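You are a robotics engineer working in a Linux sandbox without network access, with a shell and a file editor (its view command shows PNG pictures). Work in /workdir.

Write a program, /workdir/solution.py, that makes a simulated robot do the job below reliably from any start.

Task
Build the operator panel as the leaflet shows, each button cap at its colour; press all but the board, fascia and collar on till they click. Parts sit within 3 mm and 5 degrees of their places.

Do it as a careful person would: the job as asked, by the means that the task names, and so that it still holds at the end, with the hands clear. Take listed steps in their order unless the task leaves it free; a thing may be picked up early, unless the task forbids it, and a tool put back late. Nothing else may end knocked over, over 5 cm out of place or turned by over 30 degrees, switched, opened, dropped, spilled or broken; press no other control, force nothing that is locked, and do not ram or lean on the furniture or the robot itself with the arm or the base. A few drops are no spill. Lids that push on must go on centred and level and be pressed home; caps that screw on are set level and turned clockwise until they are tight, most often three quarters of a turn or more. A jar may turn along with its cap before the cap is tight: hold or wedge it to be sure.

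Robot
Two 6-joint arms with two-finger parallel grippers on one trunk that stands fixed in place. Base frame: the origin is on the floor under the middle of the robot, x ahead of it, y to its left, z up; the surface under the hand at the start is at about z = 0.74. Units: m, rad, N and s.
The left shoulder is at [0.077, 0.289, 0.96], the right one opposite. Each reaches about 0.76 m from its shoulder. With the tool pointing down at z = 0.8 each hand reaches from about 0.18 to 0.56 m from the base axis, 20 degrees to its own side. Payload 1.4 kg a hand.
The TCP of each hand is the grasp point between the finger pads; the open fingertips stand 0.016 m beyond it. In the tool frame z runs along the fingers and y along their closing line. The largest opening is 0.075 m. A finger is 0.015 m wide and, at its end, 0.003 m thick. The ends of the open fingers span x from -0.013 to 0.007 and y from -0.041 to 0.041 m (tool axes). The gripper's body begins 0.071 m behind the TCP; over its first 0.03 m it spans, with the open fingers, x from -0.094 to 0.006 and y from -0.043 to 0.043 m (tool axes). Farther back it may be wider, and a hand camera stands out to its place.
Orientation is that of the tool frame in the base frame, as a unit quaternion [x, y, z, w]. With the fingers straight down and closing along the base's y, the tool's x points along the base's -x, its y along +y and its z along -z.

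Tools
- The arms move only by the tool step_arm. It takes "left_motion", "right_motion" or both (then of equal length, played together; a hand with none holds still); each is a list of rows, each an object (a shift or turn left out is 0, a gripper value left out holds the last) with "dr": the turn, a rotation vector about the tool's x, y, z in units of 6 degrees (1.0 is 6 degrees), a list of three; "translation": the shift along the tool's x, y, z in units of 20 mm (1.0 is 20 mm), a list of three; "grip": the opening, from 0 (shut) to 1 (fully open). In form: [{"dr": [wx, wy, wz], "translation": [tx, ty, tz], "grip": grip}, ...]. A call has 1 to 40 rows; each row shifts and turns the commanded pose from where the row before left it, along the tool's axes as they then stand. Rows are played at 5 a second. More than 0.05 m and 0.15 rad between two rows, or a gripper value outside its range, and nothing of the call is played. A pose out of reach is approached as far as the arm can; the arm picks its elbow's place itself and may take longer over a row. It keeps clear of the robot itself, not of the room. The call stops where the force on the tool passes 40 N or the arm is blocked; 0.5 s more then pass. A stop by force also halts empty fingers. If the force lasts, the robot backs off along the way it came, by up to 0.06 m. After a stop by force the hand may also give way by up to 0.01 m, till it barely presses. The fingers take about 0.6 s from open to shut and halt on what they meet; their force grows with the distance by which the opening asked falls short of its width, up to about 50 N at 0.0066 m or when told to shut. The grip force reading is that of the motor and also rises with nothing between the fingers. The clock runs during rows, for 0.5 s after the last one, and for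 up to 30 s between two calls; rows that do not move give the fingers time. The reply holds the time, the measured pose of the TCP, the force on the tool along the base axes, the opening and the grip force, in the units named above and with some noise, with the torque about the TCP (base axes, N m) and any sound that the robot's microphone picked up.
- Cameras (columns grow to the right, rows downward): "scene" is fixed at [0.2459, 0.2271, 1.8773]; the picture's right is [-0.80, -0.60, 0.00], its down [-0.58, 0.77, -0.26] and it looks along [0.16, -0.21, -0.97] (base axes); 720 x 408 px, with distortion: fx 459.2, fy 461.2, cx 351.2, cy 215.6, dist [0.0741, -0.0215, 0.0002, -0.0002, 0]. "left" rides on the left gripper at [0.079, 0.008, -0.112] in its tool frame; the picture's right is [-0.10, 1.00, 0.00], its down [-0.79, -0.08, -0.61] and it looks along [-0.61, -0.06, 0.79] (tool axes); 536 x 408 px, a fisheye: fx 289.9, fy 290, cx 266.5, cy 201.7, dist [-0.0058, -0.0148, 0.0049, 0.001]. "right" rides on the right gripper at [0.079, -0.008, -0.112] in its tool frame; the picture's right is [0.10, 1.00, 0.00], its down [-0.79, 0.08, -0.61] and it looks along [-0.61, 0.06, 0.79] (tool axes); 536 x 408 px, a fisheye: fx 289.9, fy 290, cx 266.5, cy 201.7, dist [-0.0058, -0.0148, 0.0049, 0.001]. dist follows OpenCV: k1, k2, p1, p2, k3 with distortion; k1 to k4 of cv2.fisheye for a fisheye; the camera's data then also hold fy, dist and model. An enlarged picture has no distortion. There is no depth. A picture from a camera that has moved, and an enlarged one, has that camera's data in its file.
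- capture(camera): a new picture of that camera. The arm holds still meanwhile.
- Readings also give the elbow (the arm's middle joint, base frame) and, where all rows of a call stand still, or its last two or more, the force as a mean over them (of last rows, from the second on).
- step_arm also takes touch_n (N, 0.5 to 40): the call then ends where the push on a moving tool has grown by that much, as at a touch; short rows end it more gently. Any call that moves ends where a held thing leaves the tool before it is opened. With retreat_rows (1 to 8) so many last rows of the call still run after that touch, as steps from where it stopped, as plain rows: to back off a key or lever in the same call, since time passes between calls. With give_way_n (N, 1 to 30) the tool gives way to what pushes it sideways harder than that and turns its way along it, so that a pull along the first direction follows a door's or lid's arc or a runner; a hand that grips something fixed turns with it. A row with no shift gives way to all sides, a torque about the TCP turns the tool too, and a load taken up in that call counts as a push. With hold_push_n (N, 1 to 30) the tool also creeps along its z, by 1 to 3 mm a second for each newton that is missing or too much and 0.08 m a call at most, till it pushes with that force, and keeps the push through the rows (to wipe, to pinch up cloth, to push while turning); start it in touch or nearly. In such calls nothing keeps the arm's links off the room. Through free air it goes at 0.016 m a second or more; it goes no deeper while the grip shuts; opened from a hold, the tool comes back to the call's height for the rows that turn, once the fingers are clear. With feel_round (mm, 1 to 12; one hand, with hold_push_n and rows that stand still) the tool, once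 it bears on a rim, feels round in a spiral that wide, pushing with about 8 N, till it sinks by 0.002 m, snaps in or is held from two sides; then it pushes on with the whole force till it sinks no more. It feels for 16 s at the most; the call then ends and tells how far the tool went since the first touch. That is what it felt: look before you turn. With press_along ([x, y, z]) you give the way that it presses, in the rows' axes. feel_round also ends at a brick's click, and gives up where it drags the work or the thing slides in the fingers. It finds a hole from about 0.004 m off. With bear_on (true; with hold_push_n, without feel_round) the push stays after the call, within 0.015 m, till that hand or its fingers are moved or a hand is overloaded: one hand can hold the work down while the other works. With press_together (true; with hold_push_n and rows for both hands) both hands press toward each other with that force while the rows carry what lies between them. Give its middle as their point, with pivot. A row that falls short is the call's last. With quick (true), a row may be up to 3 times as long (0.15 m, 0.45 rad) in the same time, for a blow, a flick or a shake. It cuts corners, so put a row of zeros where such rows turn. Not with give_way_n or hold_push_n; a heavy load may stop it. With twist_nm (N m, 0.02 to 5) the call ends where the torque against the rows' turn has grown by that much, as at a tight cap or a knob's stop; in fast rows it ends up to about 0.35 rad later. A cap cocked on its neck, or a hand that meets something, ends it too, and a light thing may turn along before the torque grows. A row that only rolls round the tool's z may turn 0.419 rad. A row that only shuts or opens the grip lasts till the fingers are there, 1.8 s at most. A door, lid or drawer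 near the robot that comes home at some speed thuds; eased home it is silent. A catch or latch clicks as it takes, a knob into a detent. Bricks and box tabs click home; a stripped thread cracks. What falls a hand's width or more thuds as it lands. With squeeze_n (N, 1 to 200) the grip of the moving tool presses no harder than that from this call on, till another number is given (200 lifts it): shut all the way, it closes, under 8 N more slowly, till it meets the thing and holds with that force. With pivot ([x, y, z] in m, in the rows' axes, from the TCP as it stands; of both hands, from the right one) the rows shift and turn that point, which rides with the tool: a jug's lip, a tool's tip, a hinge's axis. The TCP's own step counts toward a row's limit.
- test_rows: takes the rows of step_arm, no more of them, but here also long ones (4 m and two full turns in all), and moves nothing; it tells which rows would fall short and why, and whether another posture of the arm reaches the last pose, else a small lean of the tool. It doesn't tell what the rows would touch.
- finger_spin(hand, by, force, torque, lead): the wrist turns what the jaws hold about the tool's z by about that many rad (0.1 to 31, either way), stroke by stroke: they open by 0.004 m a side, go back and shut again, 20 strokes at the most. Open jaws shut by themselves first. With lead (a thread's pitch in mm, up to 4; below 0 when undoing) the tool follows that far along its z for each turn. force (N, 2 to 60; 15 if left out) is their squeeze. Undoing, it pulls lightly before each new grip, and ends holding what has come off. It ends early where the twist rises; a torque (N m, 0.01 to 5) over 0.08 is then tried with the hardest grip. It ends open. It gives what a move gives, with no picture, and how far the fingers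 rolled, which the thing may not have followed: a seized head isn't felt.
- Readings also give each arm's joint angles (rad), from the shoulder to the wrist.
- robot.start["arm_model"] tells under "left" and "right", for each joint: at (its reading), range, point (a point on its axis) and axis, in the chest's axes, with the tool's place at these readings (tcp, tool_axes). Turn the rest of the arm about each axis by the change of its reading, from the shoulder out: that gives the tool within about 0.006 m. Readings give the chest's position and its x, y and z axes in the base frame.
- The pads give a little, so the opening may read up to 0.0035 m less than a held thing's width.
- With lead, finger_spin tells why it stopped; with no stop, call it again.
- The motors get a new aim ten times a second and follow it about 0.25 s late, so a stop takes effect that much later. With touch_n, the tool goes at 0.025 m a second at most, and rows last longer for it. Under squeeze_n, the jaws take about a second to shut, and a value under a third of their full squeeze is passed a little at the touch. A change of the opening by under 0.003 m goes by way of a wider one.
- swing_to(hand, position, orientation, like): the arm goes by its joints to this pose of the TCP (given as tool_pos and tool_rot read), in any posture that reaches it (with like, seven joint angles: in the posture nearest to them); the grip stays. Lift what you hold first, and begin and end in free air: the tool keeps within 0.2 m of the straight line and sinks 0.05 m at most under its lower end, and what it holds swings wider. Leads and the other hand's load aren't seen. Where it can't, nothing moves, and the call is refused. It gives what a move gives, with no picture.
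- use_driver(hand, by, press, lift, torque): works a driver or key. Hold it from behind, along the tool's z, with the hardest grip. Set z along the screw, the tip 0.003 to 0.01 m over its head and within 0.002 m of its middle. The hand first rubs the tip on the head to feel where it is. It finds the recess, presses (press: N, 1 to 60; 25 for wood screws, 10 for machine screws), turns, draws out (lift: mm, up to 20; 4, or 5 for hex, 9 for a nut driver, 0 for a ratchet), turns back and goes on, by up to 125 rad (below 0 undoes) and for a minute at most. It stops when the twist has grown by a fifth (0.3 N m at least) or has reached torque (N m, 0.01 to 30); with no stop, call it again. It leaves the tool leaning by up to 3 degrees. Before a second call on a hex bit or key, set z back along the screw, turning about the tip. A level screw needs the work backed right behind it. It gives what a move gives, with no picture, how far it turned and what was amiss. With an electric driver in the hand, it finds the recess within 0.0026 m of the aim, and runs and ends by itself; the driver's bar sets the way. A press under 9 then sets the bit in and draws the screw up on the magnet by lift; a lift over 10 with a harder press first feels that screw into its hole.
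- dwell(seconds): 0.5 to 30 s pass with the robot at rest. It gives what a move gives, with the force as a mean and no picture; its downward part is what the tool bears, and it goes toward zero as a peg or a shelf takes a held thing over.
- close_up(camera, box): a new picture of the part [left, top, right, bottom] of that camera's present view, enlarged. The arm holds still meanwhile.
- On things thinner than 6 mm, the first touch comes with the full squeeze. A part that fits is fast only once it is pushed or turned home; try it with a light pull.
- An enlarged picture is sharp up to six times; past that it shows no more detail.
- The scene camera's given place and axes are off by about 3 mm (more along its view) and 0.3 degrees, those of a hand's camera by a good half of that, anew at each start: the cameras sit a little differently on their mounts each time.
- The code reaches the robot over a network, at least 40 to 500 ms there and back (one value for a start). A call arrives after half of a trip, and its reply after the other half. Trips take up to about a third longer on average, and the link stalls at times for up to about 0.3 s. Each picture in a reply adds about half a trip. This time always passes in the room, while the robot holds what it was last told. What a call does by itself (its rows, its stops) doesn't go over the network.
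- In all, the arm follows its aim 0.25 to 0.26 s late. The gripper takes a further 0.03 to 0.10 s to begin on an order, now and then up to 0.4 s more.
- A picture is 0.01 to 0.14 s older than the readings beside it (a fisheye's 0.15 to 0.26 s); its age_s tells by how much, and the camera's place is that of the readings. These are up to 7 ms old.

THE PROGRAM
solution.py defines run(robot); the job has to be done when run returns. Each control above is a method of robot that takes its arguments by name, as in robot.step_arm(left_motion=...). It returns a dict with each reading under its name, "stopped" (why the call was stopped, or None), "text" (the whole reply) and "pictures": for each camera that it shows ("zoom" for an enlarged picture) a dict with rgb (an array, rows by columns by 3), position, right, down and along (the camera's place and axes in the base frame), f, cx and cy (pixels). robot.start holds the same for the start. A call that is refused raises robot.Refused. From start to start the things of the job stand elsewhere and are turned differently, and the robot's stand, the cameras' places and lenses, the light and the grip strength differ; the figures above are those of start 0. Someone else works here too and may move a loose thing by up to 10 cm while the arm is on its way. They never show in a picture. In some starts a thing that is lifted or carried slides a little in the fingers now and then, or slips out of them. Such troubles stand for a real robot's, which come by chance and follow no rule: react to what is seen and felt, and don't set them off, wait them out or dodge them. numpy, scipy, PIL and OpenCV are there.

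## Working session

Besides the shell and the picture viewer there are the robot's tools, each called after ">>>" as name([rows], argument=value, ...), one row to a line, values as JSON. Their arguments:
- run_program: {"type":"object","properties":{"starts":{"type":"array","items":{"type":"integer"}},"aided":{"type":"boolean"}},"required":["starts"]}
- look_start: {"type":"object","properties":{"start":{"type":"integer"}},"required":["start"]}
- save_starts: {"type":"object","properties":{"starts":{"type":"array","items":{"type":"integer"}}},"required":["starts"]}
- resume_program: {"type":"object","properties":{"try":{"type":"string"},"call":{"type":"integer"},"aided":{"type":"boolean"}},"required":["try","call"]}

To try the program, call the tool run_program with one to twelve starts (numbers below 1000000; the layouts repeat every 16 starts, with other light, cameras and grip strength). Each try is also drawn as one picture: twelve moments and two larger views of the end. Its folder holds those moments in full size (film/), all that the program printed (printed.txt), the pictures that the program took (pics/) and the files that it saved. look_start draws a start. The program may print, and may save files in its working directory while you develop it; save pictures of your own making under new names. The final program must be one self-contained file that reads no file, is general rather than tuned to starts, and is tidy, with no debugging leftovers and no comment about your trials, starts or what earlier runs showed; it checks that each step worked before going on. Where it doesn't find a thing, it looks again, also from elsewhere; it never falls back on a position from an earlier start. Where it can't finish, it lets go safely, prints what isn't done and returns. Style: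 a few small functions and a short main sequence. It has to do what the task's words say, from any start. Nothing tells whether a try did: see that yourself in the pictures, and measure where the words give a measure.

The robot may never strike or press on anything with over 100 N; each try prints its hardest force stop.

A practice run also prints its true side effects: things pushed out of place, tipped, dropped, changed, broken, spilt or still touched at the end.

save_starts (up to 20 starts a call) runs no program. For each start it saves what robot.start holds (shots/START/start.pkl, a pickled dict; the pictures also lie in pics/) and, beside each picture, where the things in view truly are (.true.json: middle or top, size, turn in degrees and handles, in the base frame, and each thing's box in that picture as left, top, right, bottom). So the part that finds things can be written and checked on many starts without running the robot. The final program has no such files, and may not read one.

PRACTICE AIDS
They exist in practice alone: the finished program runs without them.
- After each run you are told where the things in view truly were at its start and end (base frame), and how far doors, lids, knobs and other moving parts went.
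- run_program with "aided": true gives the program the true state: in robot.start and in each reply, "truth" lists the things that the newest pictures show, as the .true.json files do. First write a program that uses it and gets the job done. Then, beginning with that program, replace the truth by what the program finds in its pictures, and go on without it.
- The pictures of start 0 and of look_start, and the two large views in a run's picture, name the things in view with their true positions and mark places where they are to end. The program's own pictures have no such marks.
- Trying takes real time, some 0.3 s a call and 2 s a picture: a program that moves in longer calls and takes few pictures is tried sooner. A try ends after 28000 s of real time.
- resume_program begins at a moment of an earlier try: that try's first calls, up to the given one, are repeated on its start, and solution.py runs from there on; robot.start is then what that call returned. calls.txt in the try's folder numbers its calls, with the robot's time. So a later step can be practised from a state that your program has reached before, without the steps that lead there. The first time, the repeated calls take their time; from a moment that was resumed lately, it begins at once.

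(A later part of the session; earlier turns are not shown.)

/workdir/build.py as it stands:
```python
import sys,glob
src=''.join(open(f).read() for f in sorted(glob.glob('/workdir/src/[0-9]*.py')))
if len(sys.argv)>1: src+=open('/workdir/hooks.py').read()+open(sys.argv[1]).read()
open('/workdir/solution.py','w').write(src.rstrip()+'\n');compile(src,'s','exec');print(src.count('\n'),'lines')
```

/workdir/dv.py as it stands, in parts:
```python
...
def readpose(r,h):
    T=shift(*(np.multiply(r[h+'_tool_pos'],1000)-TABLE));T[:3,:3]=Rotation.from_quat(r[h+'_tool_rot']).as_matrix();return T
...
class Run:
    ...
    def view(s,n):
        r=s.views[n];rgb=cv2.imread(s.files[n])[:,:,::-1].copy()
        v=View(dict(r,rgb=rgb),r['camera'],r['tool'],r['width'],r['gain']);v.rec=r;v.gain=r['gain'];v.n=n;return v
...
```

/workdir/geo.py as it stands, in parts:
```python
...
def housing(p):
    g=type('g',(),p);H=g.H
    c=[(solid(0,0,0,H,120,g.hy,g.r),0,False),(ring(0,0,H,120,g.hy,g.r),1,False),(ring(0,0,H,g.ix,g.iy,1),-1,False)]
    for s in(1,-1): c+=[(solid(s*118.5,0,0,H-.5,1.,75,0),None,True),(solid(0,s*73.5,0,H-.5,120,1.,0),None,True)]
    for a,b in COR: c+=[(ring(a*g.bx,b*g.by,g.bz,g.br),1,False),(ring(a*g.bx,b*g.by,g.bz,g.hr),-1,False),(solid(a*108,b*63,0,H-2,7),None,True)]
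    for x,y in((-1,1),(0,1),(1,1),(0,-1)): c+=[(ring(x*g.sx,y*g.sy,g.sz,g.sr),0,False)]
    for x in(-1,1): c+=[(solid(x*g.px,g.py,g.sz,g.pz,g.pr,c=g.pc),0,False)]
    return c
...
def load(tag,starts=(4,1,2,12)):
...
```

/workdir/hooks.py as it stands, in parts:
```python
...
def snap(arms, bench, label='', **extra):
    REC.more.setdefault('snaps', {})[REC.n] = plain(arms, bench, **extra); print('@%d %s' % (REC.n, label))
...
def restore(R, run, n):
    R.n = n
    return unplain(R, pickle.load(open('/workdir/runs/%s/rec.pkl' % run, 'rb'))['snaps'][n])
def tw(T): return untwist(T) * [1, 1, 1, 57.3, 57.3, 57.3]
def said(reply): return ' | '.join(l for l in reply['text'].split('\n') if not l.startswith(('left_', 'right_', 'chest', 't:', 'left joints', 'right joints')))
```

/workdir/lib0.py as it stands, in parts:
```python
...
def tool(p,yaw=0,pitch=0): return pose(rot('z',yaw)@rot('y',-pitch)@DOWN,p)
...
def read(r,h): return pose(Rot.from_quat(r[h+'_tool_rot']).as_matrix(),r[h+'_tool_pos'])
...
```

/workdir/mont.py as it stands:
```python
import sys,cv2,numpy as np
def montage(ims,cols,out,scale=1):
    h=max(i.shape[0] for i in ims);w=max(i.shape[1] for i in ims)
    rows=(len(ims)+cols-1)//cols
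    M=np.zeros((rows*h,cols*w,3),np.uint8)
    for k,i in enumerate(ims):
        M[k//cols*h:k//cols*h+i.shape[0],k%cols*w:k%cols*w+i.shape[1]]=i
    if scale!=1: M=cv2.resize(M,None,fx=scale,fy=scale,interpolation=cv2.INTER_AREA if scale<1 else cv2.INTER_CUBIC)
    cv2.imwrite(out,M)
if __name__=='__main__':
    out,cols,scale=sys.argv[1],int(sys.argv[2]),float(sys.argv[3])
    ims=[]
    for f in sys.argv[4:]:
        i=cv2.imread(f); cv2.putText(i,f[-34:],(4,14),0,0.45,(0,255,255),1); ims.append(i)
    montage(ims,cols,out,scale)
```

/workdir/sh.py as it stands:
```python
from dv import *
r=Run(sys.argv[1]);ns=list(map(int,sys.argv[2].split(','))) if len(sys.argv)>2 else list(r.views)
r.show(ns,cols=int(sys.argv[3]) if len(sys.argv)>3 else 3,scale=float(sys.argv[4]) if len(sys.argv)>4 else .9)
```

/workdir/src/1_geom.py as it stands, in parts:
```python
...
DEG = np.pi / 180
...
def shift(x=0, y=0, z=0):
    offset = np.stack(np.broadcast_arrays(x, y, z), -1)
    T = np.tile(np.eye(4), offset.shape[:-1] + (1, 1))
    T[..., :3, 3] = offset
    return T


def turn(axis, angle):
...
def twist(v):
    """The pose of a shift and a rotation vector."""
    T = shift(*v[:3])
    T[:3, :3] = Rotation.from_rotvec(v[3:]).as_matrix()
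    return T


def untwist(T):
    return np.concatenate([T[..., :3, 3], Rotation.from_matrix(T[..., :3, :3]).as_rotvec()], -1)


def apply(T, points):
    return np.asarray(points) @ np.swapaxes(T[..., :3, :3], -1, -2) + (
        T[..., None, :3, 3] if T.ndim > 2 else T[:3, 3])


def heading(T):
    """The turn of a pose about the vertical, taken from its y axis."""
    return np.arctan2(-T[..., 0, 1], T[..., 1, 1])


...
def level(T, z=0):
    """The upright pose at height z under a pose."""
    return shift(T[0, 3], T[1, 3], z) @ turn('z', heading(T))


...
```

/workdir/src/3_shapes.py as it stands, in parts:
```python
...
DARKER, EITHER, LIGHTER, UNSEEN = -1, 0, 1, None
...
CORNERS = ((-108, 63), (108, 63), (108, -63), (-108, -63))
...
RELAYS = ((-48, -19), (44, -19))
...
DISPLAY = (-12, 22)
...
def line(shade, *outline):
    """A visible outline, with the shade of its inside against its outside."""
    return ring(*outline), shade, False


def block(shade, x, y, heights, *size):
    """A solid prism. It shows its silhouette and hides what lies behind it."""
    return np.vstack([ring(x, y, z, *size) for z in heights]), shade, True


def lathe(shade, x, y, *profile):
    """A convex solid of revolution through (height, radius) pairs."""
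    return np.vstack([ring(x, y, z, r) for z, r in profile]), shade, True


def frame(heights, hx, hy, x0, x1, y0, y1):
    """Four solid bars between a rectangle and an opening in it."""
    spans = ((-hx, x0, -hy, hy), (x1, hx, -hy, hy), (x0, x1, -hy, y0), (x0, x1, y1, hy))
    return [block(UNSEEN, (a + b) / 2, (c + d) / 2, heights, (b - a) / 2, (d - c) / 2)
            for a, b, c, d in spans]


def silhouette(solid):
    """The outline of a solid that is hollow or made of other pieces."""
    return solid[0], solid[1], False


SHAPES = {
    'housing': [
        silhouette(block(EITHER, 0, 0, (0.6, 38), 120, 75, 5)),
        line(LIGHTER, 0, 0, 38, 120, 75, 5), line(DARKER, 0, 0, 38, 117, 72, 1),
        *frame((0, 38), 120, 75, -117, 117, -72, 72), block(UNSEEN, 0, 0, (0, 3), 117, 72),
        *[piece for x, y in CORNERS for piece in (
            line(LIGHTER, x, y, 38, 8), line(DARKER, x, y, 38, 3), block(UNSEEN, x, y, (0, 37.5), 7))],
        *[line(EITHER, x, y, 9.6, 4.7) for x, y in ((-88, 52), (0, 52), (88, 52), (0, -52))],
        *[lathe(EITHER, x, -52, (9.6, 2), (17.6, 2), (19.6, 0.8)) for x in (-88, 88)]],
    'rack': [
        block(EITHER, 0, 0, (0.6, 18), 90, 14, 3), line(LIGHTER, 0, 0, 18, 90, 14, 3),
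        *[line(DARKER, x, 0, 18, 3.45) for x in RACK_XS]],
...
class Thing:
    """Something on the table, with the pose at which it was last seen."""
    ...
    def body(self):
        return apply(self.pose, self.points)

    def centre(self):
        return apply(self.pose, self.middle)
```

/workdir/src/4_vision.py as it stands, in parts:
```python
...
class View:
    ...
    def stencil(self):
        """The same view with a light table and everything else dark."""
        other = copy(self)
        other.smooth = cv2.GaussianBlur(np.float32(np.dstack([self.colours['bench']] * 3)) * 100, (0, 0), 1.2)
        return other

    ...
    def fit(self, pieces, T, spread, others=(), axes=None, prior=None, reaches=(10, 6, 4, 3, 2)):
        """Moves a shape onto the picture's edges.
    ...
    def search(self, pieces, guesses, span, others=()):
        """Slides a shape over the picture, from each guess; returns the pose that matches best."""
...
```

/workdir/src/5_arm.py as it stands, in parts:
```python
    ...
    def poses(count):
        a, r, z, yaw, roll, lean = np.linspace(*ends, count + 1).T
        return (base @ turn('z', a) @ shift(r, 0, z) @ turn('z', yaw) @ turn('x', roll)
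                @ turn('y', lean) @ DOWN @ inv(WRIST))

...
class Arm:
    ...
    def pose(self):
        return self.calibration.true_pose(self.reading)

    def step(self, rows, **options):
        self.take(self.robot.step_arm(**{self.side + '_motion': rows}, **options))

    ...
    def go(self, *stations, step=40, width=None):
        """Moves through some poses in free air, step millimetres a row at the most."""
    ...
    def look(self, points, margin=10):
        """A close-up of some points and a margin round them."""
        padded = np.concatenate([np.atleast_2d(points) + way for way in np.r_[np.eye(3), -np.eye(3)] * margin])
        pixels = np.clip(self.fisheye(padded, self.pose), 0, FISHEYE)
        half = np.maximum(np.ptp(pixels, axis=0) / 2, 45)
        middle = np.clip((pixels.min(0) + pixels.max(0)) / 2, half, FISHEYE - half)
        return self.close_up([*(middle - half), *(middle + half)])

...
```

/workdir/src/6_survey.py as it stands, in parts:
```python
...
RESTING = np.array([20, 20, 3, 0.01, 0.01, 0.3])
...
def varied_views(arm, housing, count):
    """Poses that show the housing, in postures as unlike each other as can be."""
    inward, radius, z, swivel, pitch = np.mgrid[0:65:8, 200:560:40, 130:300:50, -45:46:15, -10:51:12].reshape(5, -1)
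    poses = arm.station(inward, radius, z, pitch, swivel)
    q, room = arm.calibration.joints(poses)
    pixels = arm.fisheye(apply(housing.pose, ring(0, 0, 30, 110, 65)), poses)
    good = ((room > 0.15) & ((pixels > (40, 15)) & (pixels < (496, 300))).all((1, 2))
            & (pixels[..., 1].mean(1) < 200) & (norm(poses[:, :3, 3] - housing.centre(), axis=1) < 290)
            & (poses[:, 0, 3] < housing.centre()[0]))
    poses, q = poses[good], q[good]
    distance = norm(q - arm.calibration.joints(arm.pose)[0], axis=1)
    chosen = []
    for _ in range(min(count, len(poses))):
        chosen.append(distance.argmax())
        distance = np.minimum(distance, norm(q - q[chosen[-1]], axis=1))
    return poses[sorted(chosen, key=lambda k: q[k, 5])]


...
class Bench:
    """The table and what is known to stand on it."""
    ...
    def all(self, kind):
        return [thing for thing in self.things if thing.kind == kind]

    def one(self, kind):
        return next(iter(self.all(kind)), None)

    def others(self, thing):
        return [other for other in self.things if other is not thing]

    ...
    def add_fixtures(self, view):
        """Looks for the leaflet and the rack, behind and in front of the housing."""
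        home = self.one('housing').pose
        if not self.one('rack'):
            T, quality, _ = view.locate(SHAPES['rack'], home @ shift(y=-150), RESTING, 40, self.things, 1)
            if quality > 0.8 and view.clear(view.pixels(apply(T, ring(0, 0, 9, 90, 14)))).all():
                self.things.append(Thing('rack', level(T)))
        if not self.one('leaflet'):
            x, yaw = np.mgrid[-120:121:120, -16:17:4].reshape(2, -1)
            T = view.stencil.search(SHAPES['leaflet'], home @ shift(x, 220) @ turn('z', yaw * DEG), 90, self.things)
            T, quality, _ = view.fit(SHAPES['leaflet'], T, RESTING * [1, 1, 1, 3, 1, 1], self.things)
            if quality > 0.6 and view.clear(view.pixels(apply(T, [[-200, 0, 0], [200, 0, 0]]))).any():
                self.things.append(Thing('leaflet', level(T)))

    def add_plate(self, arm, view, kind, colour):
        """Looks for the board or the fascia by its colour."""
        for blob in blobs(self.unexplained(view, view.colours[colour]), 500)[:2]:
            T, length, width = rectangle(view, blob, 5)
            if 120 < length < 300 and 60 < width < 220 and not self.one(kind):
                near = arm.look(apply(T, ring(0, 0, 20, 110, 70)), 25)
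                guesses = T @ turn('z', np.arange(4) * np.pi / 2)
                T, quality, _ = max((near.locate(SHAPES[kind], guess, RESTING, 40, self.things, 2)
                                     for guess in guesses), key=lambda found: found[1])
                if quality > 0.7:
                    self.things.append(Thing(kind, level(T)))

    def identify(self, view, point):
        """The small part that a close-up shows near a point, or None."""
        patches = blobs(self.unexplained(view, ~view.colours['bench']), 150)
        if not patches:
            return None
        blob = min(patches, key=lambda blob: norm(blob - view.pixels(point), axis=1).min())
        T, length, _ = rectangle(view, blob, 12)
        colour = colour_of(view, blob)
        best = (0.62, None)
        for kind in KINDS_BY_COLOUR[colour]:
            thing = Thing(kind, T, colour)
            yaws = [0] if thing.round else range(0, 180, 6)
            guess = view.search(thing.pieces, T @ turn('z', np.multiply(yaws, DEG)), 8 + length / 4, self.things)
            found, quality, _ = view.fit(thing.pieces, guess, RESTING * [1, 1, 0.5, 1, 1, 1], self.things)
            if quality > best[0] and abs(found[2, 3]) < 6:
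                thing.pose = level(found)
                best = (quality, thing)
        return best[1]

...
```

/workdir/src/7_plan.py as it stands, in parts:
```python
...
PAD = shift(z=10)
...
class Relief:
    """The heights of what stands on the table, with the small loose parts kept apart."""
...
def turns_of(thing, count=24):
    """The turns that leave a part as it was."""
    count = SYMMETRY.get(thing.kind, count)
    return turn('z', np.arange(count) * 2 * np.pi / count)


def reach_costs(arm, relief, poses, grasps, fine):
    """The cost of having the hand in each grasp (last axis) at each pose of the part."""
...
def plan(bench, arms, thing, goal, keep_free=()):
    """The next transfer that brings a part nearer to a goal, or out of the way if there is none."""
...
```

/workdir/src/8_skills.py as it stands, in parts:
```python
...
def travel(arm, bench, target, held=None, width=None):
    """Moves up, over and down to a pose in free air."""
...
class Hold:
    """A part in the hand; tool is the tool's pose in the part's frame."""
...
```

View /workdir/v/a.png

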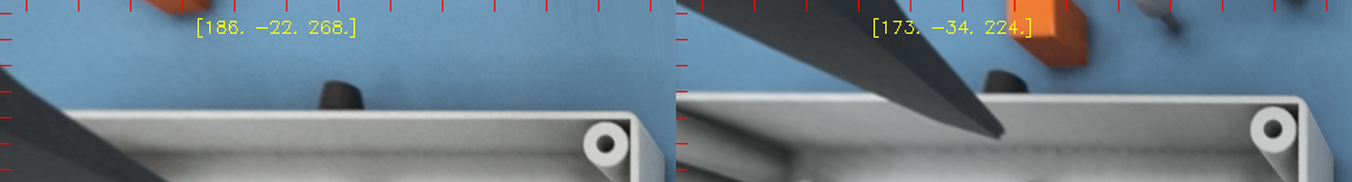

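```bash
cd /workdir && python - <<'E'
p='/workdir/src/3_shapes.py';s=open(p).read()
a=s.index("    'housing': [");b=s.index("    'rack': [")
s=s[:a]+"""    'housing': [
        silhouette(block(EITHER, 0, 0, (2.6, 40), 120, 75, 5)),
        line(LIGHTER, 0, 0, 40, 120, 75, 5), line(DARKER, 0, 0, 40, 117, 72, 1),
        *frame((0, 40), 120, 75, -117, 117, -72, 72), block(UNSEEN, 0, 0, (0, 5), 117, 72),
        block(UNSEEN, 0, 84, (12, 29), 7.5, 9),
        *[piece for x, y in CORNERS for piece in (
            line(LIGHTER, x, y, 40, 8), line(DARKER, x, y, 40, 3), block(UNSEEN, x, y, (0, 39.5), 7))],
        *[line(EITHER, x, y, 11.6, 4.7) for x, y in ((-88, 52), (0, 52), (88, 52), (0, -52))],
        *[lathe(EITHER, x, -52, (11.6, 2), (19.6, 2), (21.6, 0.8)) for x in (-88, 88)]],
"""+s[b:]
open(p,'w').write(s)
p='/workdir/src/6_survey.py';s=open(p).read()
a=s.index("            x, yaw = np.mgrid[-120:121:120");b=s.index("    def add_plate")
s=s[:a]+"""            sheet = SHAPES['leaflet'][:1]
            x, yaw = np.mgrid[-120:121:120, -16:17:4].reshape(2, -1)
            T = view.stencil.search(sheet, home @ shift(x, 220) @ turn('z', yaw * DEG), 90, self.things)
            T = view.stencil.fit(sheet, T, RESTING * [3, 1, 1, 3, 1, 1], self.things, reaches=(30, 20, 12, 6))[0]
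            T, quality, covariance = view.fit(sheet, T, RESTING * [1, 1, 1, 3, 1, 1], self.things)
            if quality > 0.6 and covariance[0, 0] < 9:
                self.things.append(Thing('leaflet', level(T)))

"""+s[b:]
s=s.replace("best = (0.62, None)","best = (0.72, None)")
s=s.replace("np.mgrid[0:65:8, 200:560:40, 130:300:50, -45:46:15, -10:51:12]","np.mgrid[0:65:8, 240:560:40, 140:300:50, -45:46:15, -10:41:10]")
s=s.replace("& (poses[:, 0, 3] < housing.centre()[0]))","& (poses[:, 0, 3] < housing.centre()[0]) & ((poses @ arm.mount)[:, 0, 3] > 190))")
open(p,'w').write(s)
E
cat > t11.py <<'E'
from dv import *
ims=[]
for name in ['011_start1','011_start0','011_start2','011_start4']:
    r=Run(name);B=Bench(Thing('housing',r.d['things'][0][2]))
    for n,rec in r.views.items():
        if rec['caller'].startswith('scan'):
            v=r.view(n);B.things=B.things[:1]+[Thing('rack',B.things[0].pose@shift(y=-153))];B.add_fixtures(v)
            if B.one('leaflet'): L=B.one('leaflet').pose;print(name,n,L[:2,3].round(),'%.1f'%(heading(L)/DEG))
E
python t11.py
cat > x/e4.py <<'E'
def err(arm,T): 
    return np.r_[(arm.pose-T)[:3,3],tw(inv(T)@arm.pose)[3:]]
def settle(arm,T,tol=.5,n=3,step=10):
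    for i in range(n):
        arm.go(T,step=step);e=err(arm,T)
        if norm(e[:2])<tol and abs(e[2])<1.5:break
    print('   go',i,e,arm.force)
def relook(arm,bench,thing):
    v=arm.look(thing.body(),12);T,q,_=v.fit(thing.pieces,v.search(thing.pieces,[thing.pose],8,bench.others(thing)),np.array([10,10,.7,.004,.004,.1]),bench.others(thing),prior=thing.pose)
    print('  relook',v.n,thing,'%.2f'%q,tw(inv(thing.pose)@T));thing.pose=T
def best_turn(arm,bench,thing,pose,g):
    tu=turns_of(thing);c=reach_costs(arm,Relief(bench,bench.others(thing)),pose@tu,g[None],True)[:,0];return tu[c.argmin()]
def pick(arm,bench,thing,g):
    thing.pose=thing.pose@best_turn(arm,bench,thing,thing.pose,g)
    up=thing.size[2]+12-apply(g.tool,[0,0,16])[2]
    travel(arm,bench,shift(z=up+15)@thing.pose@g.tool,width=g.opening);relook(arm,bench,thing)
    settle(arm,shift(z=up-8)@thing.pose@g.tool);relook(arm,bench,thing)
    settle(arm,thing.pose@g.tool,.8)
    arm.step([{'grip':0},{},{}]);print('  shut',arm.width,arm.reply[arm.side+'_grasp_force'],err(arm,thing.pose@g.tool),arm.force,said(arm.reply))
    relook(arm,bench,thing);h=Hold(thing,inv(thing.pose)@arm.pose)
    arm.go(shift(z=30)@arm.pose,step=10);measure(arm,bench,h);return h
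def measure(arm,bench,h,others=()):
    t=h.thing;v=arm.look(apply(arm.pose@inv(h.tool),t.points),12)
    T,q,c=v.fit(t.pieces,v.tool@inv(h.tool),np.array([1,1,1,.02,.06,.02]),others,axes=v.tool@PAD)
    print('  held',v.n,'%.2f'%q,tw(inv(PAD)@inv(v.tool)@T@h.tool@PAD),arm.width);h.tool=inv(T)@v.tool;return v
def probe(arms,bench,t,base,seat,hover,fmax=30):
    st=plan(bench,arms,t,base.pose@seat)
    while not st.final or st.blockers:
        print('NOT DIRECT',t,st.final,st.blockers);return
    a=st.arm;print('=====',t,a.side,tw(st.grasp.tool),st.grasp.width)
    seat=seat@best_turn(a,bench,t,base.pose@seat,st.grasp)
    h=pick(a,bench,t,st.grasp)
    travel(a,bench,shift(z=hover+20)@base.pose@seat@h.tool,h);measure(a,bench,h)
    t.pose=a.pose@inv(h.tool);v=a.look(apply(base.pose@seat,t.points),45);T,q,_=v.fit(base.pieces,base.pose,np.array([2,2,1,.004,.004,.008]),bench.others(base),axes=base.pose@seat);print(base,v.n,q,tw(inv(base.pose@seat)@T@seat))
    goal=T@seat
    settle(a,shift(z=hover+8)@goal@h.tool,1);settle(a,shift(z=hover)@goal@h.tool)
    snap(arms,bench,'over',tool=h.tool,goal=goal);measure(a,bench,h,bench.others(t))
    dn=a.pose[:3,:3].T@[0,0,-1];f0=a.force[2]
    a.step([{'translation':list(dn*2/20)}]*int(hover/2+4),touch_n=4);print('touch',err(a,goal@h.tool),a.force,said(a.reply)[:60])
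    for i in range(9):
        a.step([{'translation':list(dn*1.5/20)}]*2+[{}]*2);print('  push',err(a,goal@h.tool),a.force,said(a.reply))
        if a.force[2]>fmax or a.reply['stopped'] or 'click' in a.reply['text']:break
    measure(a,bench,h,bench.others(t))
    while a.force[2]>3:
        a.step([{'translation':list(-dn*1.5/20)}]*2+[{}]*2);print('  ease',err(a,goal@h.tool),a.force,said(a.reply))
    a.step([{'grip':st.grasp.opening/75},{},{},{}]);print('open',err(a,goal@h.tool),a.force,said(a.reply))
    a.go(shift(z=35)@a.pose,step=10)
    v=a.look(apply(goal,t.points),45);t.pose=goal;T2,q2,_=v.fit(base.pieces,goal@inv(seat),np.array([2,2,1,.004,.004,.008]),bench.others(base),axes=goal);T,q,_=v.fit(t.pieces,T2@seat,np.array([.3,.3,5,.03,.03,.03]),bench.others(t));print('seen',v.n,q,q2,tw(inv(T2@seat)@T))
    t.loose=False;t.pose=base.pose@seat;snap(arms,bench,'%s in'%t)
def experiment(R):
    arms,bench,_=restore(R,'012_start1',126)
    for a in arms: a.calibration.terms[14]+=1.8;a.calibration.sights=[(r,s@shift(z=-2),h,w) for r,s,h,w in a.calibration.sights]
    b=bench.one('board');b.pose=bench.one('housing').pose@shift(z=12)
    probe(arms,bench,bench.one('screen'),b,shift(*DISPLAY,9.7),10)
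    for t,p in zip(bench.all('relay'),RELAYS): probe(arms,bench,t,b,shift(*p,5.6),12)
E
python build.py x/e4.py
```

```text
011_start1 42 [634. 169.] -77.1
011_start1 48 [634. 194.] -77.0
011_start1 91 [649. 144.] -76.9
011_start1 99 [551. -34.] -86.1
011_start0 44 [686. 123.] -92.3
011_start0 51 [698. 125.] -91.5
011_start0 84 [684. 105.] -90.0
011_start0 86 [698. 183.] -91.3
011_start2 42 [795.   2.] -92.1
011_start2 96 [752. -41.] -94.9
011_start4 25 [571. 145.] -88.8
011_start4 39 [581. 144.] -87.6
011_start4 44 [580. 145.] -88.6
011_start4 89 [598. 163.] -87.9
011_start4 103 [600. 138.] -85.8
011_start4 106 [609. 136.] -88.3
011_start4 108 [ 539. -101.] -98.2
1217 lines
```

>>> resume_program(try="012_start1", call=126)

```text
start 1: the program ran to its end; ended at 358 s after 124 calls; force stops 0; side effects: none; picture: runs/013_start1/film.png
truly, at the start (base frame, m): green circuit board middle [0.522, 0.46, 0.767], turned -92.0 degrees; black fascia middle [0.473, -0.214, 0.747], turned -89.0 degrees; yellow collar middle [0.246, -0.122, 0.744], turned 31.0 degrees; orange relay middle [0.422, 0.5, 0.749], turned -80.0 degrees; orange relay middle [0.558, 0.231, 0.749], turned -174.0 degrees; blue screen middle [0.363, 0.333, 0.747], turned -137.0 degrees; grey push rivet middle [0.209, 0.51, 0.753], turned 63.0 degrees; grey push rivet middle [0.305, 0.05, 0.753], turned -36.0 degrees; grey push rivet middle [0.295, 0.28, 0.753], turned 141.0 degrees; grey push rivet middle [0.22, -0.046, 0.753], turned 40.0 degrees; white glass window middle [0.234, 0.363, 0.747], turned 23.0 degrees; green button cap middle [0.345, -0.123, 0.748], turned -157.0 degrees; blue button cap middle [0.268, -0.301, 0.748], turned 11.0 degrees; white button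 cap middle [0.224, 0.011, 0.748], turned 4.0 degrees; orange button cap middle [0.304, -0.106, 0.748], turned 117.0 degrees; yellow button cap middle [0.347, -0.307, 0.748], turned 36.0 degrees
truly, at the end (base frame, m): green circuit board middle [0.415, 0.149, 0.779], turned -90.0 degrees; black fascia middle [0.473, -0.214, 0.747], turned -89.0 degrees; yellow collar middle [0.246, -0.122, 0.744], turned 31.0 degrees; orange relay middle [0.396, 0.106, 0.767], turned -90.0 degrees; orange relay middle [0.396, 0.198, 0.767], turned -90.0 degrees; blue screen middle [0.437, 0.161, 0.77], turned 90.0 degrees; grey push rivet middle [0.209, 0.51, 0.753], turned 63.0 degrees; grey push rivet middle [0.305, 0.05, 0.753], turned -36.0 degrees; grey push rivet middle [0.295, 0.28, 0.753], turned 141.0 degrees; grey push rivet middle [0.22, -0.046, 0.753], turned 40.0 degrees; white glass window middle [0.234, 0.363, 0.747], turned 23.0 degrees; green button cap middle [0.345, -0.123, 0.748], turned -157.0 degrees; blue button cap middle [0.268, -0.301, 0.748], turned 11.0 degrees; white button cap middle [0.224, 0.011, 0.748], turned 4.0 degrees; orange button cap middle [0.304, -0.106, 0.748], turned 117.0 degrees; yellow button cap middle [0.347, -0.307, 0.748], turned 36.0 degrees
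 
  ease [-0.21 -1.13  0.14 -0.14 -0.24 -0.11] [0.72 0.37 5.21] 
  ease [-0.04 -0.72  0.14 -0.14 -0.24 -0.22] [-0.19  0.09  3.12] 
  ease [-0.04 -0.82  0.34 -0.14 -0.24 -0.22] [ 0.85 -0.06  2.07] 
open [ 0.06 -0.92  0.34 -0.14 -0.24 -0.22] [-0.32  0.34  0.64] 
seen 208 1.0 0.7421150278293135 [-0.03 -0.14  0.53  0.19 -0.15 -0.3 ]
@208 relay in
===== relay left [  -0.     -2.59   22.88 -119.28  119.28   15.7 ] 22.0
  relook 210 relay 0.70 [ 0.07  1.53  0.28 -0.01  0.03 -0.23]
   go 2 [-0.11 -0.17 -0.2   0.04  0.02  0.06] [-0.72 -0.7   0.41]
  relook 214 relay 0.62 [-1.24  0.15 -0.51 -0.02  0.01  0.14]
   go 2 [-0.67  0.36 -1.19  0.26 -0.12 -0.31] [-0.48 -0.49  0.42]
  shut 21.1 51.8 [-0.47  0.17 -1.19  0.26 -0.12 -0.31] [ 0.03  0.05 -0.22] 
  relook 219 relay 0.67 [-0.41  0.16  0.54  0.03 -0.02  0.42]
  held 221 0.73 [ 0.02 -0.08 -0.13  0.14  0.96  0.06] 21.1
  held 223 0.70 [-0.19 -0.23  0.44  0.01 -1.    0.06] 21.1
board 224 0.864244741873805 [ 0.66  0.5   0.67 -0.02  0.04  0.12]
   go 2 [ 0.72 -0.15 -0.7   0.01  0.03 -0.2 ] [ 0.33 -0.45 -0.19]
   go 2 [ 0.15 -0.1  -0.94 -0.08  0.02 -0.07] [-0.92  0.63  0.15]
@230 over
  held 231 0.88 [ 0.39  0.15 -0.75  0.01 -0.6   0.01] 21.1
touch [-0.02 -0.57  7.19 -0.05 -0.47  0.05] [ 0.2 -0.1 -0.4] stopped in row 7 (left hand): the force on the tool changed 
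  push [-0.02 -0.57  7.09 -0.05 -0.47  0.05] [-0.15  0.01  1.96] 
  push [-0.01 -0.57  6.79 -0.05 -0.47  0.05] [-0.08  0.39  3.63] 
  push [-0.46 -1.19  6.2  -0.04 -0.59  0.16] [-0.54  1.21  4.26] 
  push [-0.37 -0.89  5.7  -0.04 -0.59  0.16] [-1.54  0.91  5.98] 
  push [-0.37 -0.78  5.    0.08 -0.7   0.15] [-0.96  0.88  6.68] 
  push [-0.35 -1.09  4.3   0.08 -0.7   0.15] [-1.27  1.24  8.5 ] 
  push [-0.45 -0.79  3.6   0.08 -0.7   0.14] [-1.9   1.17  9.78] 
  push [-0.29 -1.    0.43 -0.03 -0.59  0.16] [-1.95  0.76  7.95] heard: snap
  push [-0.16 -1.2  -0.56 -0.03 -0.59  0.16] [-2.19  1.87 12.29] 
  held 242 0.91 [ 0.04  0.07 -0.16  0.13  1.17 -0.03] 21.1
  ease [ 0.03 -0.91 -0.17  0.1   0.58  0.13] [-1.87  1.41  9.36] 
  ease [ 0.13 -0.9  -0.07  0.1   0.58  0.13] [-1.1   1.13  7.49] 
  ease [ 0.13 -0.9   0.13  0.1   0.58  0.13] [-0.51  0.53  6.35] 
  ease [ 0.19 -0.39  0.61  0.21  0.58  0.11] [-0.16  0.16  4.14] 
  ease [ 0.1  -0.4   0.53  0.1   0.58  0.12] [0.11 0.09 2.09] 
open [-0.85 -0.64 -0.88  0.23  0.8   0.22] [-0.25 -0.05  0.56] 
seen 250 0.9393939393939394 0.8377281947261663 [ 0.01 -0.1   0.49  0.44 -0.06 -0.14]
@250 relay in
calls 250 real 257 wait 255
```

```bash
cd /workdir && head -62 runs/013_start1/printed.txt | cut -c1-150; python sh.py 013_start1 $(python - <<'E'
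from dv import *
r=Run('013_start1');print(','.join(str(n) for n in list(r.views)[1:20] if n not in (133,)) )
E
) 6 0.48
```

```text
===== screen left [ -0.87   0.    21.42   0.   175.01   0.  ] 30.0
  relook 128 screen 0.77 [ 0.18 -1.42  0.06 -0.01  0.06  0.08]
   go 2 [ 1.28 -0.29  0.17  0.1   0.07  0.04] [-0.49  0.31 -0.33]
  relook 132 screen 0.75 [-0.19 -0.69  0.1   0.    0.01 -0.  ]
   go 1 [ 0.11 -0.61  0.08 -0.03  0.1   0.19] [0.2  0.07 0.05]
  shut 31.0 51.9 [ 0.3  -0.51 -0.23  0.12  0.04  0.18] [0.32 0.7  1.14] 
  relook 136 screen 0.74 [-0.02  0.07  0.71 -0.02  0.06 -0.34]
  held 138 0.78 [ 0.21 -0.   -0.35  0.06  0.21 -0.02] 31.0
  held 140 0.83 [ 0.14 -0.03  0.16  0.03 -0.44 -0.07] 31.0
board 141 0.8599695585996956 [ 1.69  1.19  0.34 -0.02 -0.02 -0.14]
   go 0 [ 0.03 -0.28  0.37  0.04 -0.11  0.09] [ 0.22  0.05 -0.08]
   go 1 [-0.36 -0.21 -0.97 -0.06 -0.04 -0.07] [-0.43 -0.11 -0.61]
@144 over
  held 145 0.74 [ 0.64 -0.01 -1.07 -0.24  0.62 -0.27] 31.0
touch [ 1.    1.73  2.41 -0.29  0.9  -0.34] [0.  0.4 0.2] heard: snap | stopped in row 7 (left hand): the force on the
  push [ 1.    1.63  2.21 -0.37  0.82 -0.34] [-0.12  1.28  0.86] 
  push [ 0.91  1.53  1.91 -0.37  0.82 -0.33] [0.26 1.61 2.7 ] 
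  push [ 0.82  1.33  1.81 -0.37  0.82 -0.33] [0.91 1.35 3.82] 
  push [ 0.83  1.23  1.61 -0.38  0.82 -0.33] [-0.08  2.13  4.78] 
  push [ 0.83  1.23  1.41 -0.38  0.82 -0.33] [0.48 1.17 6.51] 
  push [ 0.83  1.42  1.01 -0.37  0.82 -0.33] [0.77 1.57 8.75] 
  push [ 0.83  1.42  0.81 -0.38  0.82 -0.33] [0.   1.44 9.73] 
  push [ 0.84  1.42  0.61 -0.29  0.9  -0.34] [-0.61  1.37 11.76] 
  push [ 0.93  1.62  0.51 -0.29  0.9  -0.34] [-0.93  1.48 12.74] 
  held 156 0.81 [ 0.04 -0.02  0.01  0.04 -0.32  0.07] 31.0
  ease [ 0.91  1.71  0.7  -0.25  0.58 -0.27] [-0.8   1.65  9.81] 
  ease [ 0.9   1.71  0.9  -0.25  0.58 -0.27] [-0.48  0.94  8.53] 
  ease [ 0.91  1.32  1.31 -0.41  0.58 -0.27] [-0.78  1.15  6.99] 
  ease [ 0.91  1.42  1.2  -0.25  0.58 -0.27] [-0.54  1.33  5.61] 
  ease [ 0.91  1.42  1.3  -0.25  0.58 -0.27] [0.03 1.36 4.93] 
  ease [ 0.91  1.42  1.49 -0.25  0.58 -0.27] [0.   0.69 3.07] 
  ease [ 1.    1.42  1.71 -0.41  0.58 -0.27] [0.89 0.5  2.13] 
open [-0.05  1.76 -1.3  -0.09  0.57 -0.2 ] [0.   0.38 0.65] 
seen 166 0.7431693989071039 0.8466666666666667 [-0.05  0.06  0.71 -0.24 -2.46  0.21]
@166 screen in
===== relay left [  -0.     -0.87   22.42 -124.73  124.73    5.45] 22.0
  relook 168 relay 0.80 [-1.55  0.15 -0.06  0.01  0.   -0.1 ]
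   go 2 [ 1.07 -0.07  0.03  0.06  0.11  0.26] [-0.45 -0.07 -0.29]
  relook 172 relay 0.66 [-0.31 -1.24 -0.04 -0.03 -0.    0.54]
   go 2 [-1.85  0.27 -3.89  0.3  -0.16 -0.2 ] [-0.95  0.12  0.08]
  shut 21.4 52.1 [ 0.13  0.05 -0.2   0.07 -0.09 -0.03] [-1.04  0.13  0.43] 
  relook 177 relay 0.71 [ 0.67  2.56  1.84 -0.1  -0.01  1.55]
  held 179 0.67 [-0.15  0.07  0.19 -0.1   0.25  0.01] 21.4
  held 181 0.69 [ 0.21  0.08 -0.22 -0.33  0.01  0.07] 21.4
board 182 0.8617886178861789 [ 0.73  1.06  0.57 -0.02 -0.07  0.02]
   go 1 [ 0.09 -0.61 -0.73 -0.06  0.09 -0.04] [-0.24 -0.15 -0.42]
   go 2 [-0.7  -0.57 -0.7  -0.07 -0.04 -0.27] [-0.52  0.07 -0.02]
@187 over
  held 188 0.96 [ 0.41  0.   -0.71  0.   -0.2  -0.07] 21.4
touch [-0.15 -0.45  7.1  -0.06 -0.24 -0.34] [ 1.1 -0.5  0.2] stopped in row 8 (left hand): the force on the tool changed 
  push [-0.13 -0.65  6.8  -0.06 -0.25 -0.34] [-0.1   0.45  1.74] 
  push [-0.13 -0.65  6.6  -0.06 -0.25 -0.34] [-0.37  0.53  2.97] 
  push [-0.11 -0.75  5.9  -0.06 -0.25 -0.34] [-0.38  0.43  4.8 ] 
  push [-0.41 -0.57  5.6  -0.06 -0.25 -0.34] [-0.68  0.52  6.72] 
  push [-0.28 -0.86  4.51 -0.06 -0.25 -0.34] [-0.94  0.8   7.82] 
  push [-0.25 -1.17  3.71 -0.06 -0.14 -0.34] [-1.64  0.77  9.16] 
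  push [-0.24 -1.27  3.31 -0.06 -0.14 -0.34] [-1.76  0.97 10.16] 
  push [-0.28 -1.08 -0.47 -0.05 -0.03 -0.34] [-2.1   0.86 10.53] heard: snap
  push [-0.19 -0.88 -0.67 -0.05 -0.03 -0.34] [-1.62  0.46 12.55] 
  held 199 0.98 [-0.01  0.06 -0.12 -0.09 -0.22  0.11] 21.4
  ease [-0.22 -0.93 -0.36 -0.14 -0.25 -0.22] [-1.32  0.89  9.98] 
  ease [-0.22 -0.93 -0.26 -0.14 -0.25 -0.22] [-0.83  0.47  8.03] 
```

View /workdir/v/a.png

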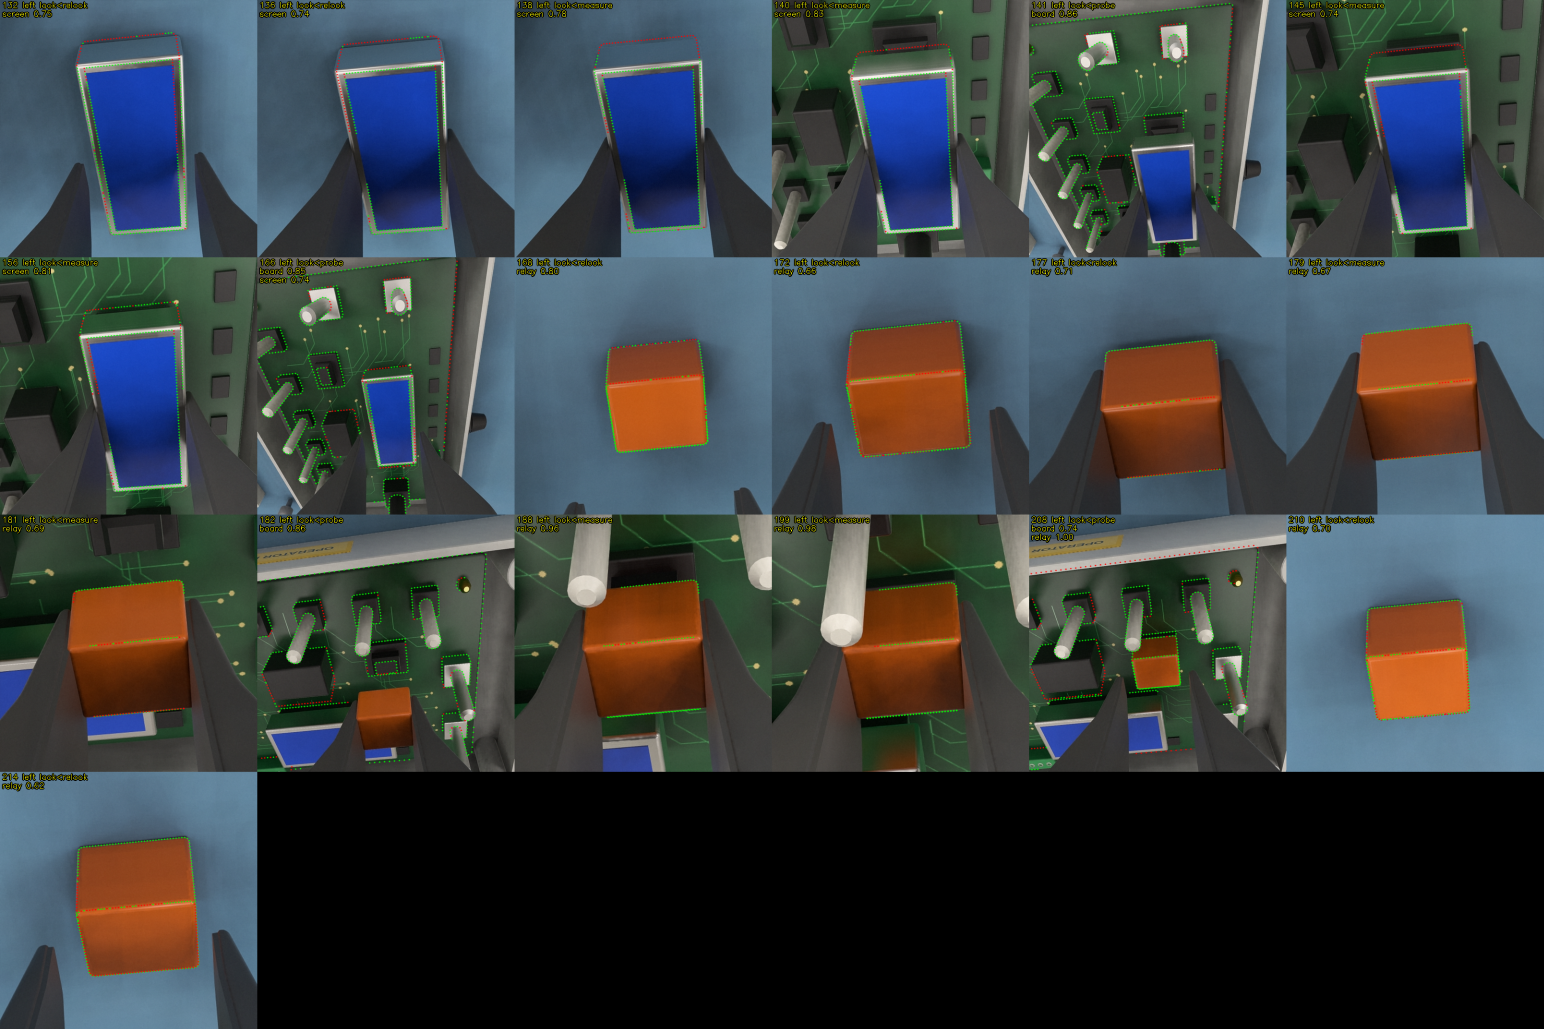

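```bash
cd /workdir && cat > t12.py <<'E'
from dv import *
side=sys.argv[1];lo,hi=map(int,sys.argv[2:4]);calls=[]
for name in sys.argv[4:]: r=Run(name);calls+=r.calls;st=r.d['start'] if not 'st' in dir() else st
cmd=readpose(st,side)
for n,name,k,rep in calls:
    if name!='step_arm' or side+'_motion' not in k: continue
    old=cmd
    for row in k[side+'_motion']: cmd=cmd@twist(np.r_[np.multiply(row.get('translation',[0,0,0]),20),np.multiply(row.get('dr',[0,0,0]),6*DEG)])
    R=readpose(rep,side)
    if lo<=n<=hi: print(n,len(k[side+'_motion']),'dcmd',(cmd-old)[:3,3],'read',R[:3,3],'cmd-read',(cmd-R)[:3,3],untwist(inv(R)@cmd)[3:]/DEG,np.array(rep[side+'_joint angles'])[[0,1,3,4,5,6]]/DEG,rep['stopped'] and 'S')
E
python t12.py left 167 186 011_start1 012_start1 013_start1;python t12.py left 94 118 011_start1 012_start1
```

```text
167 12 dcmd [121.34  70.51  -5.16] read [554.8 230.6  68.9] cmd-read [ -0.9   -3.99 -10.56] [-0.04 -1.43  0.06] [ 10.49  62.22  48.3   66.98  83.48 -70.02] None
169 6 dcmd [  0.32   1.27 -31.22] read [555.  231.7  37.6] cmd-read [ -0.78  -3.82 -10.48] [ 0.12 -1.53  0.21] [ 10.43  64.8   50.48  62.8   83.48 -70.02] None
170 3 dcmd [-0.65  0.9  -0.06] read [553.8 232.5  36. ] cmd-read [-0.23 -3.73 -8.93] [ 0.07 -1.47  0.37] [ 10.43  64.8   50.88  62.62  83.48 -70.02] None
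171 3 dcmd [0.54 0.13 1.57] read [555.4 232.5  37.6] cmd-read [-1.28 -3.6  -8.96] [ 0.01 -1.59  0.11] [ 10.31  65.37  49.39  63.6   83.48 -70.47] None
173 4 dcmd [ -0.3   1.2 -16. ] read [555.  233.2  24.6] cmd-read [ -1.18  -3.1  -11.96] [-0.09 -1.54 -0.32] [ 10.2   66.18  50.88  61.31  83.48 -70.07] None
174 3 dcmd [-0.51  0.58 -3.14] read [553.4 235.   17.1] cmd-read [-0.09 -4.32 -7.6 ] [-0.23 -1.38 -0.13] [ 10.03  66.18  52.48  59.7   83.31 -69.9 ] None
175 3 dcmd [ 1.04 -1.03  4.41] read [552.6 234.2  17.6] cmd-read [ 1.75 -4.55 -3.69] [-0.54 -1.23  0.07] [ 10.08  66.29  52.2   59.99  83.42 -69.79] None
176 3 dcmd [0. 0. 0.] read [554.6 233.9  21.3] cmd-read [-0.25 -4.25 -7.39] [-0.3  -1.29 -0.1 ] [ 10.2   66.29  51.28  60.68  83.48 -69.79] None
178 6 dcmd [-0.13  0.64 30.05] read [553.3 234.3  45.1] cmd-read [ 0.92 -4.01 -1.13] [-0.86 -1.42  0.1 ] [ 10.08  64.92  48.47  65.49  83.48 -69.79] None
180 19 dcmd [-161.3   -36.37   22.23] read [393.  196.8  77.1] cmd-read [ -0.09  -2.88 -10.91] [ 0.85 -0.35  0.09] [ 14.73  29.39 105.2   39.48  89.09  16.39] None
183 4 dcmd [ -0.37  -0.47 -19.33] read [391.6 197.3  57. ] cmd-read [  0.95  -3.85 -10.14] [ 1.03 -0.71  0.17] [ 14.78  32.37 105.88  37.01  89.21  16.39] None
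184 3 dcmd [ 1.15 -0.49  0.56] read [392.8 196.2  56.8] cmd-read [ 0.89 -3.24 -9.37] [ 1.09 -0.81  0.21] [ 14.9   32.37 105.88  36.61  89.21  16.39] None
185 3 dcmd [-0.06  0.5  -7.31] read [394.2 197.7  50.5] cmd-read [ -0.56  -4.24 -10.39] [ 1.13 -0.44  0.12] [ 14.73  33.12 106.51  35.01  89.21  16.1 ] None
186 3 dcmd [-1.56 -0.88 -0.99] read [391.5 197.4  48.3] cmd-read [ 0.57 -4.81 -9.18] [ 1.06 -0.53 -0.18] [ 14.78  33.17 106.91  34.78  88.98  15.99] None
101 14 dcmd [ 210.05   21.4  -162.94] read [474.8 521.1 104.2] cmd-read [ 0.1  -1.43 -4.84] [0.58 0.31 0.04] [-27.67  49.5   64.11  57.01  84.22 -26.41] None
103 5 dcmd [  0.96  -2.21 -27.98] read [476.4 519.1  76.9] cmd-read [-0.55 -1.64 -5.53] [0.7  0.36 0.11] [-27.39  51.39  66.92  52.48  84.11 -26.59] None
105 6 dcmd [ -0.48  -0.03 -31.54] read [475.7 518.5  45. ] cmd-read [-0.33 -1.08 -5.17] [ 0.36  0.11 -0.06] [-27.5   54.09  69.39  47.73  83.88 -26.81] None
106 3 dcmd [0. 0. 0.] read [476.2 519.3  44.7] cmd-read [-0.83 -1.88 -4.87] [ 0.47  0.11 -0.07] [-27.5   54.37  68.98  47.78  84.   -26.81] None
108 7 dcmd [ 0.39 -0.   45.13] read [472.  516.8  76.4] cmd-read [3.77 0.62 8.56] [-0.09 -1.05  0.23] [-27.5   52.08  65.72  54.72  84.   -26.7 ] None
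110 24 dcmd [-108.05 -311.29   29.82] read [364.5 206.  114.9] cmd-read [ 3.22  0.13 -0.12] [ 0.31 -0.69 -0.42] [ 15.53  16.5  114.19  39.82  91.39  17.3 ] None
113 5 dcmd [  1.39  -1.95 -26.6 ] read [365.3 206.4  88.7] cmd-read [ 3.8  -2.21 -0.52] [ 0.79 -0.52 -0.51] [ 15.3   19.42 117.    33.92  91.27  17.7 ] None
114 3 dcmd [ 0.23 -1.79 -0.59] read [365.3 205.2  86.7] cmd-read [ 4.03 -2.8   0.88] [ 0.88 -0.63 -0.22] [ 15.3   19.82 117.    33.69  90.81  17.88] None
115 3 dcmd [ 0.2  -0.56  1.39] read [365.3 205.2  86.8] cmd-read [ 4.23 -3.36  2.17] [ 0.95 -0.75  0.05] [ 15.3   19.82 117.    33.69  90.81  17.88] None
116 4 dcmd [  0.12  -0.79 -18.84] read [365.6 203.8  70.7] cmd-read [ 4.04 -2.75 -0.57] [ 0.99 -0.73 -0.01] [ 15.53  22.   118.32  30.19  90.81  17.82] None
117 3 dcmd [-0.4   0.86 -2.77] read [365.6 204.   68. ] cmd-read [ 3.64 -2.09 -0.64] [ 1.03 -0.7  -0.08] [ 15.53  22.29 118.49  29.62  90.81  17.82] None
118 3 dcmd [-0.44  0.7  -0.07] read [365.3 204.7  67.2] cmd-read [ 3.5  -2.09  0.09] [ 1.18 -0.68 -0.15] [ 15.41  22.29 118.77  29.28  90.81  17.7 ] None
```

```bash
cd /workdir && wc -l t2.py t3.py t4.py geo.py && cat t4.py | cut -c1-220 && python - <<'E'
from dv import *
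r=Run('013_start1')
ims=[cv2.resize(r.view(n).rgb[:,:,::-1],None,fx=1.4,fy=1.4) for n in (132,140)]
montage(ims,2,'v/a.png',1)
E
grep -h -A12 screen shots/1/pics/000_scene.true.json | head -0; python -c "
import json
for t in json.load(open('/workdir/shots/1/pics/000_scene.true.json'))['things']: print(t['name'],t['size'])" | sort -u
```

```text
   64 t2.py
   50 t3.py
   33 t4.py
   74 geo.py
  221 total
from t3 import *
R=[Run(f'010_start{s}') for s in(3,7,13)];ims=[]
def fing(p):
    g=type('g',(),p)
    P=np.array([[x,y,z] for x,z,t in((g.x1-1.5,16,g.t0),(g.x1,14,g.t1),(g.x2,16,g.t0),(g.x2-3,13,g.t1),(g.x1,-14,g.t2),(-30,-11,g.t2)) for y in(g.y,g.y+t)])
    return [(q,DARKER,False) for q in both_fingers(P,75.1)]+[block(UNSEEN,-10,0,(20,21),1,1)]
vs=[]
for r in R:
    vs+=[r.view(n) for n,rec in r.views.items() if rec['tag']=='fingers']
for s in (4,1,2,12):
    d=pickle.load(open(f'runs/008_start{s}/data.pkl','rb'));vs+=[oldview(q) for q in d['pics'] if q['tag']=='fingers' and q['r'][q['cam']+'_width']>.07];del d
p=dict(t0=1.6,t1=2.2,t2=6.5,x1=6.4,x2=-5,y=0)
sp=np.array([1.5,1.5,1.5,.002,.002,.003])
for v in vs:
    v.hand=v.cover([apply(v.tool,[[x,y,z] for x,z in((6.5,-9),(6.5,-50),(-100,-50),(-30,35)) for y in(-70,70)])]);v.prior=lambda T,v=v:v.tool
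    c=fing(p);v.T=v.search(c,[v.tool@shift(-.5*k,0,.87*k) for k in(-3,-1.5,0,1.5,3)],5)
p=bundle(vs,fing,p,sp,(8,8,5,5,3,3,2,2))
E=np.array([untwist(inv(v.tool)@v.T) for v in vs])*[1,1,1,57,57,57];print(E[:,:3].round(1).tolist(),E[::1].mean(0),E.std(0))
ims+=[overlay(v,[(fing(p),v.T)],2)[350:650,k:k+536] for v,k in((vs[0],0),(vs[0],536),(vs[7],0),(vs[7],536))]
# leaflet
def leaf(p):
    g=type('g',(),p);return [(np.array([[x,y,z] for x in(-g.a,g.a) for y,z in((0,0),(0,g.z0),(g.d,g.h))]),DARKER,False),block(UNSEEN,0,100,(0,1),1,1)]
p=dict(a=190,z0=3,d=160,h=230);vs=[]
for r in R:
    for n,rec in r.views.items():
        if rec['tag']=='wide' or 'find' in rec['caller']:
            v=r.view(n);H=r.d['housing']
            m=(v.colours['white']|v.colours['black'])&~v.cover([apply(H,Thing('housing',H).points)],4)
            for b in blobs(m,3000):
                g=apply(inv(H),v.ground(b,0));near=g[g[:,1]<np.percentile(g[:,1],3)]
                if 90<near[:,1].mean()<330 and abs(near[:,0].mean())<260: print(r.dir[-2:],n,len(b),near.mean(0).round(),end=';');vs.append(v);v.H=H
ims+=[v.rgb[236:,:,::-1] for v in vs[:4]]
montage(ims,4,'v/a.png',.8)
black fascia [0.24, 0.15, 0.013]
blue button cap [0.018, 0.018, 0.016]
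blue screen [0.072, 0.032, 0.015]
green button cap [0.018, 0.018, 0.016]
green circuit board [0.196, 0.128, 0.054]
grey push rivet [0.014, 0.014, 0.026]
orange button cap [0.018, 0.018, 0.016]
orange relay [0.022, 0.018, 0.019]
white button cap [0.018, 0.018, 0.016]
white glass window [0.088, 0.048, 0.015]
yellow button cap [0.018, 0.018, 0.016]
yellow collar [0.044, 0.044, 0.009]
```

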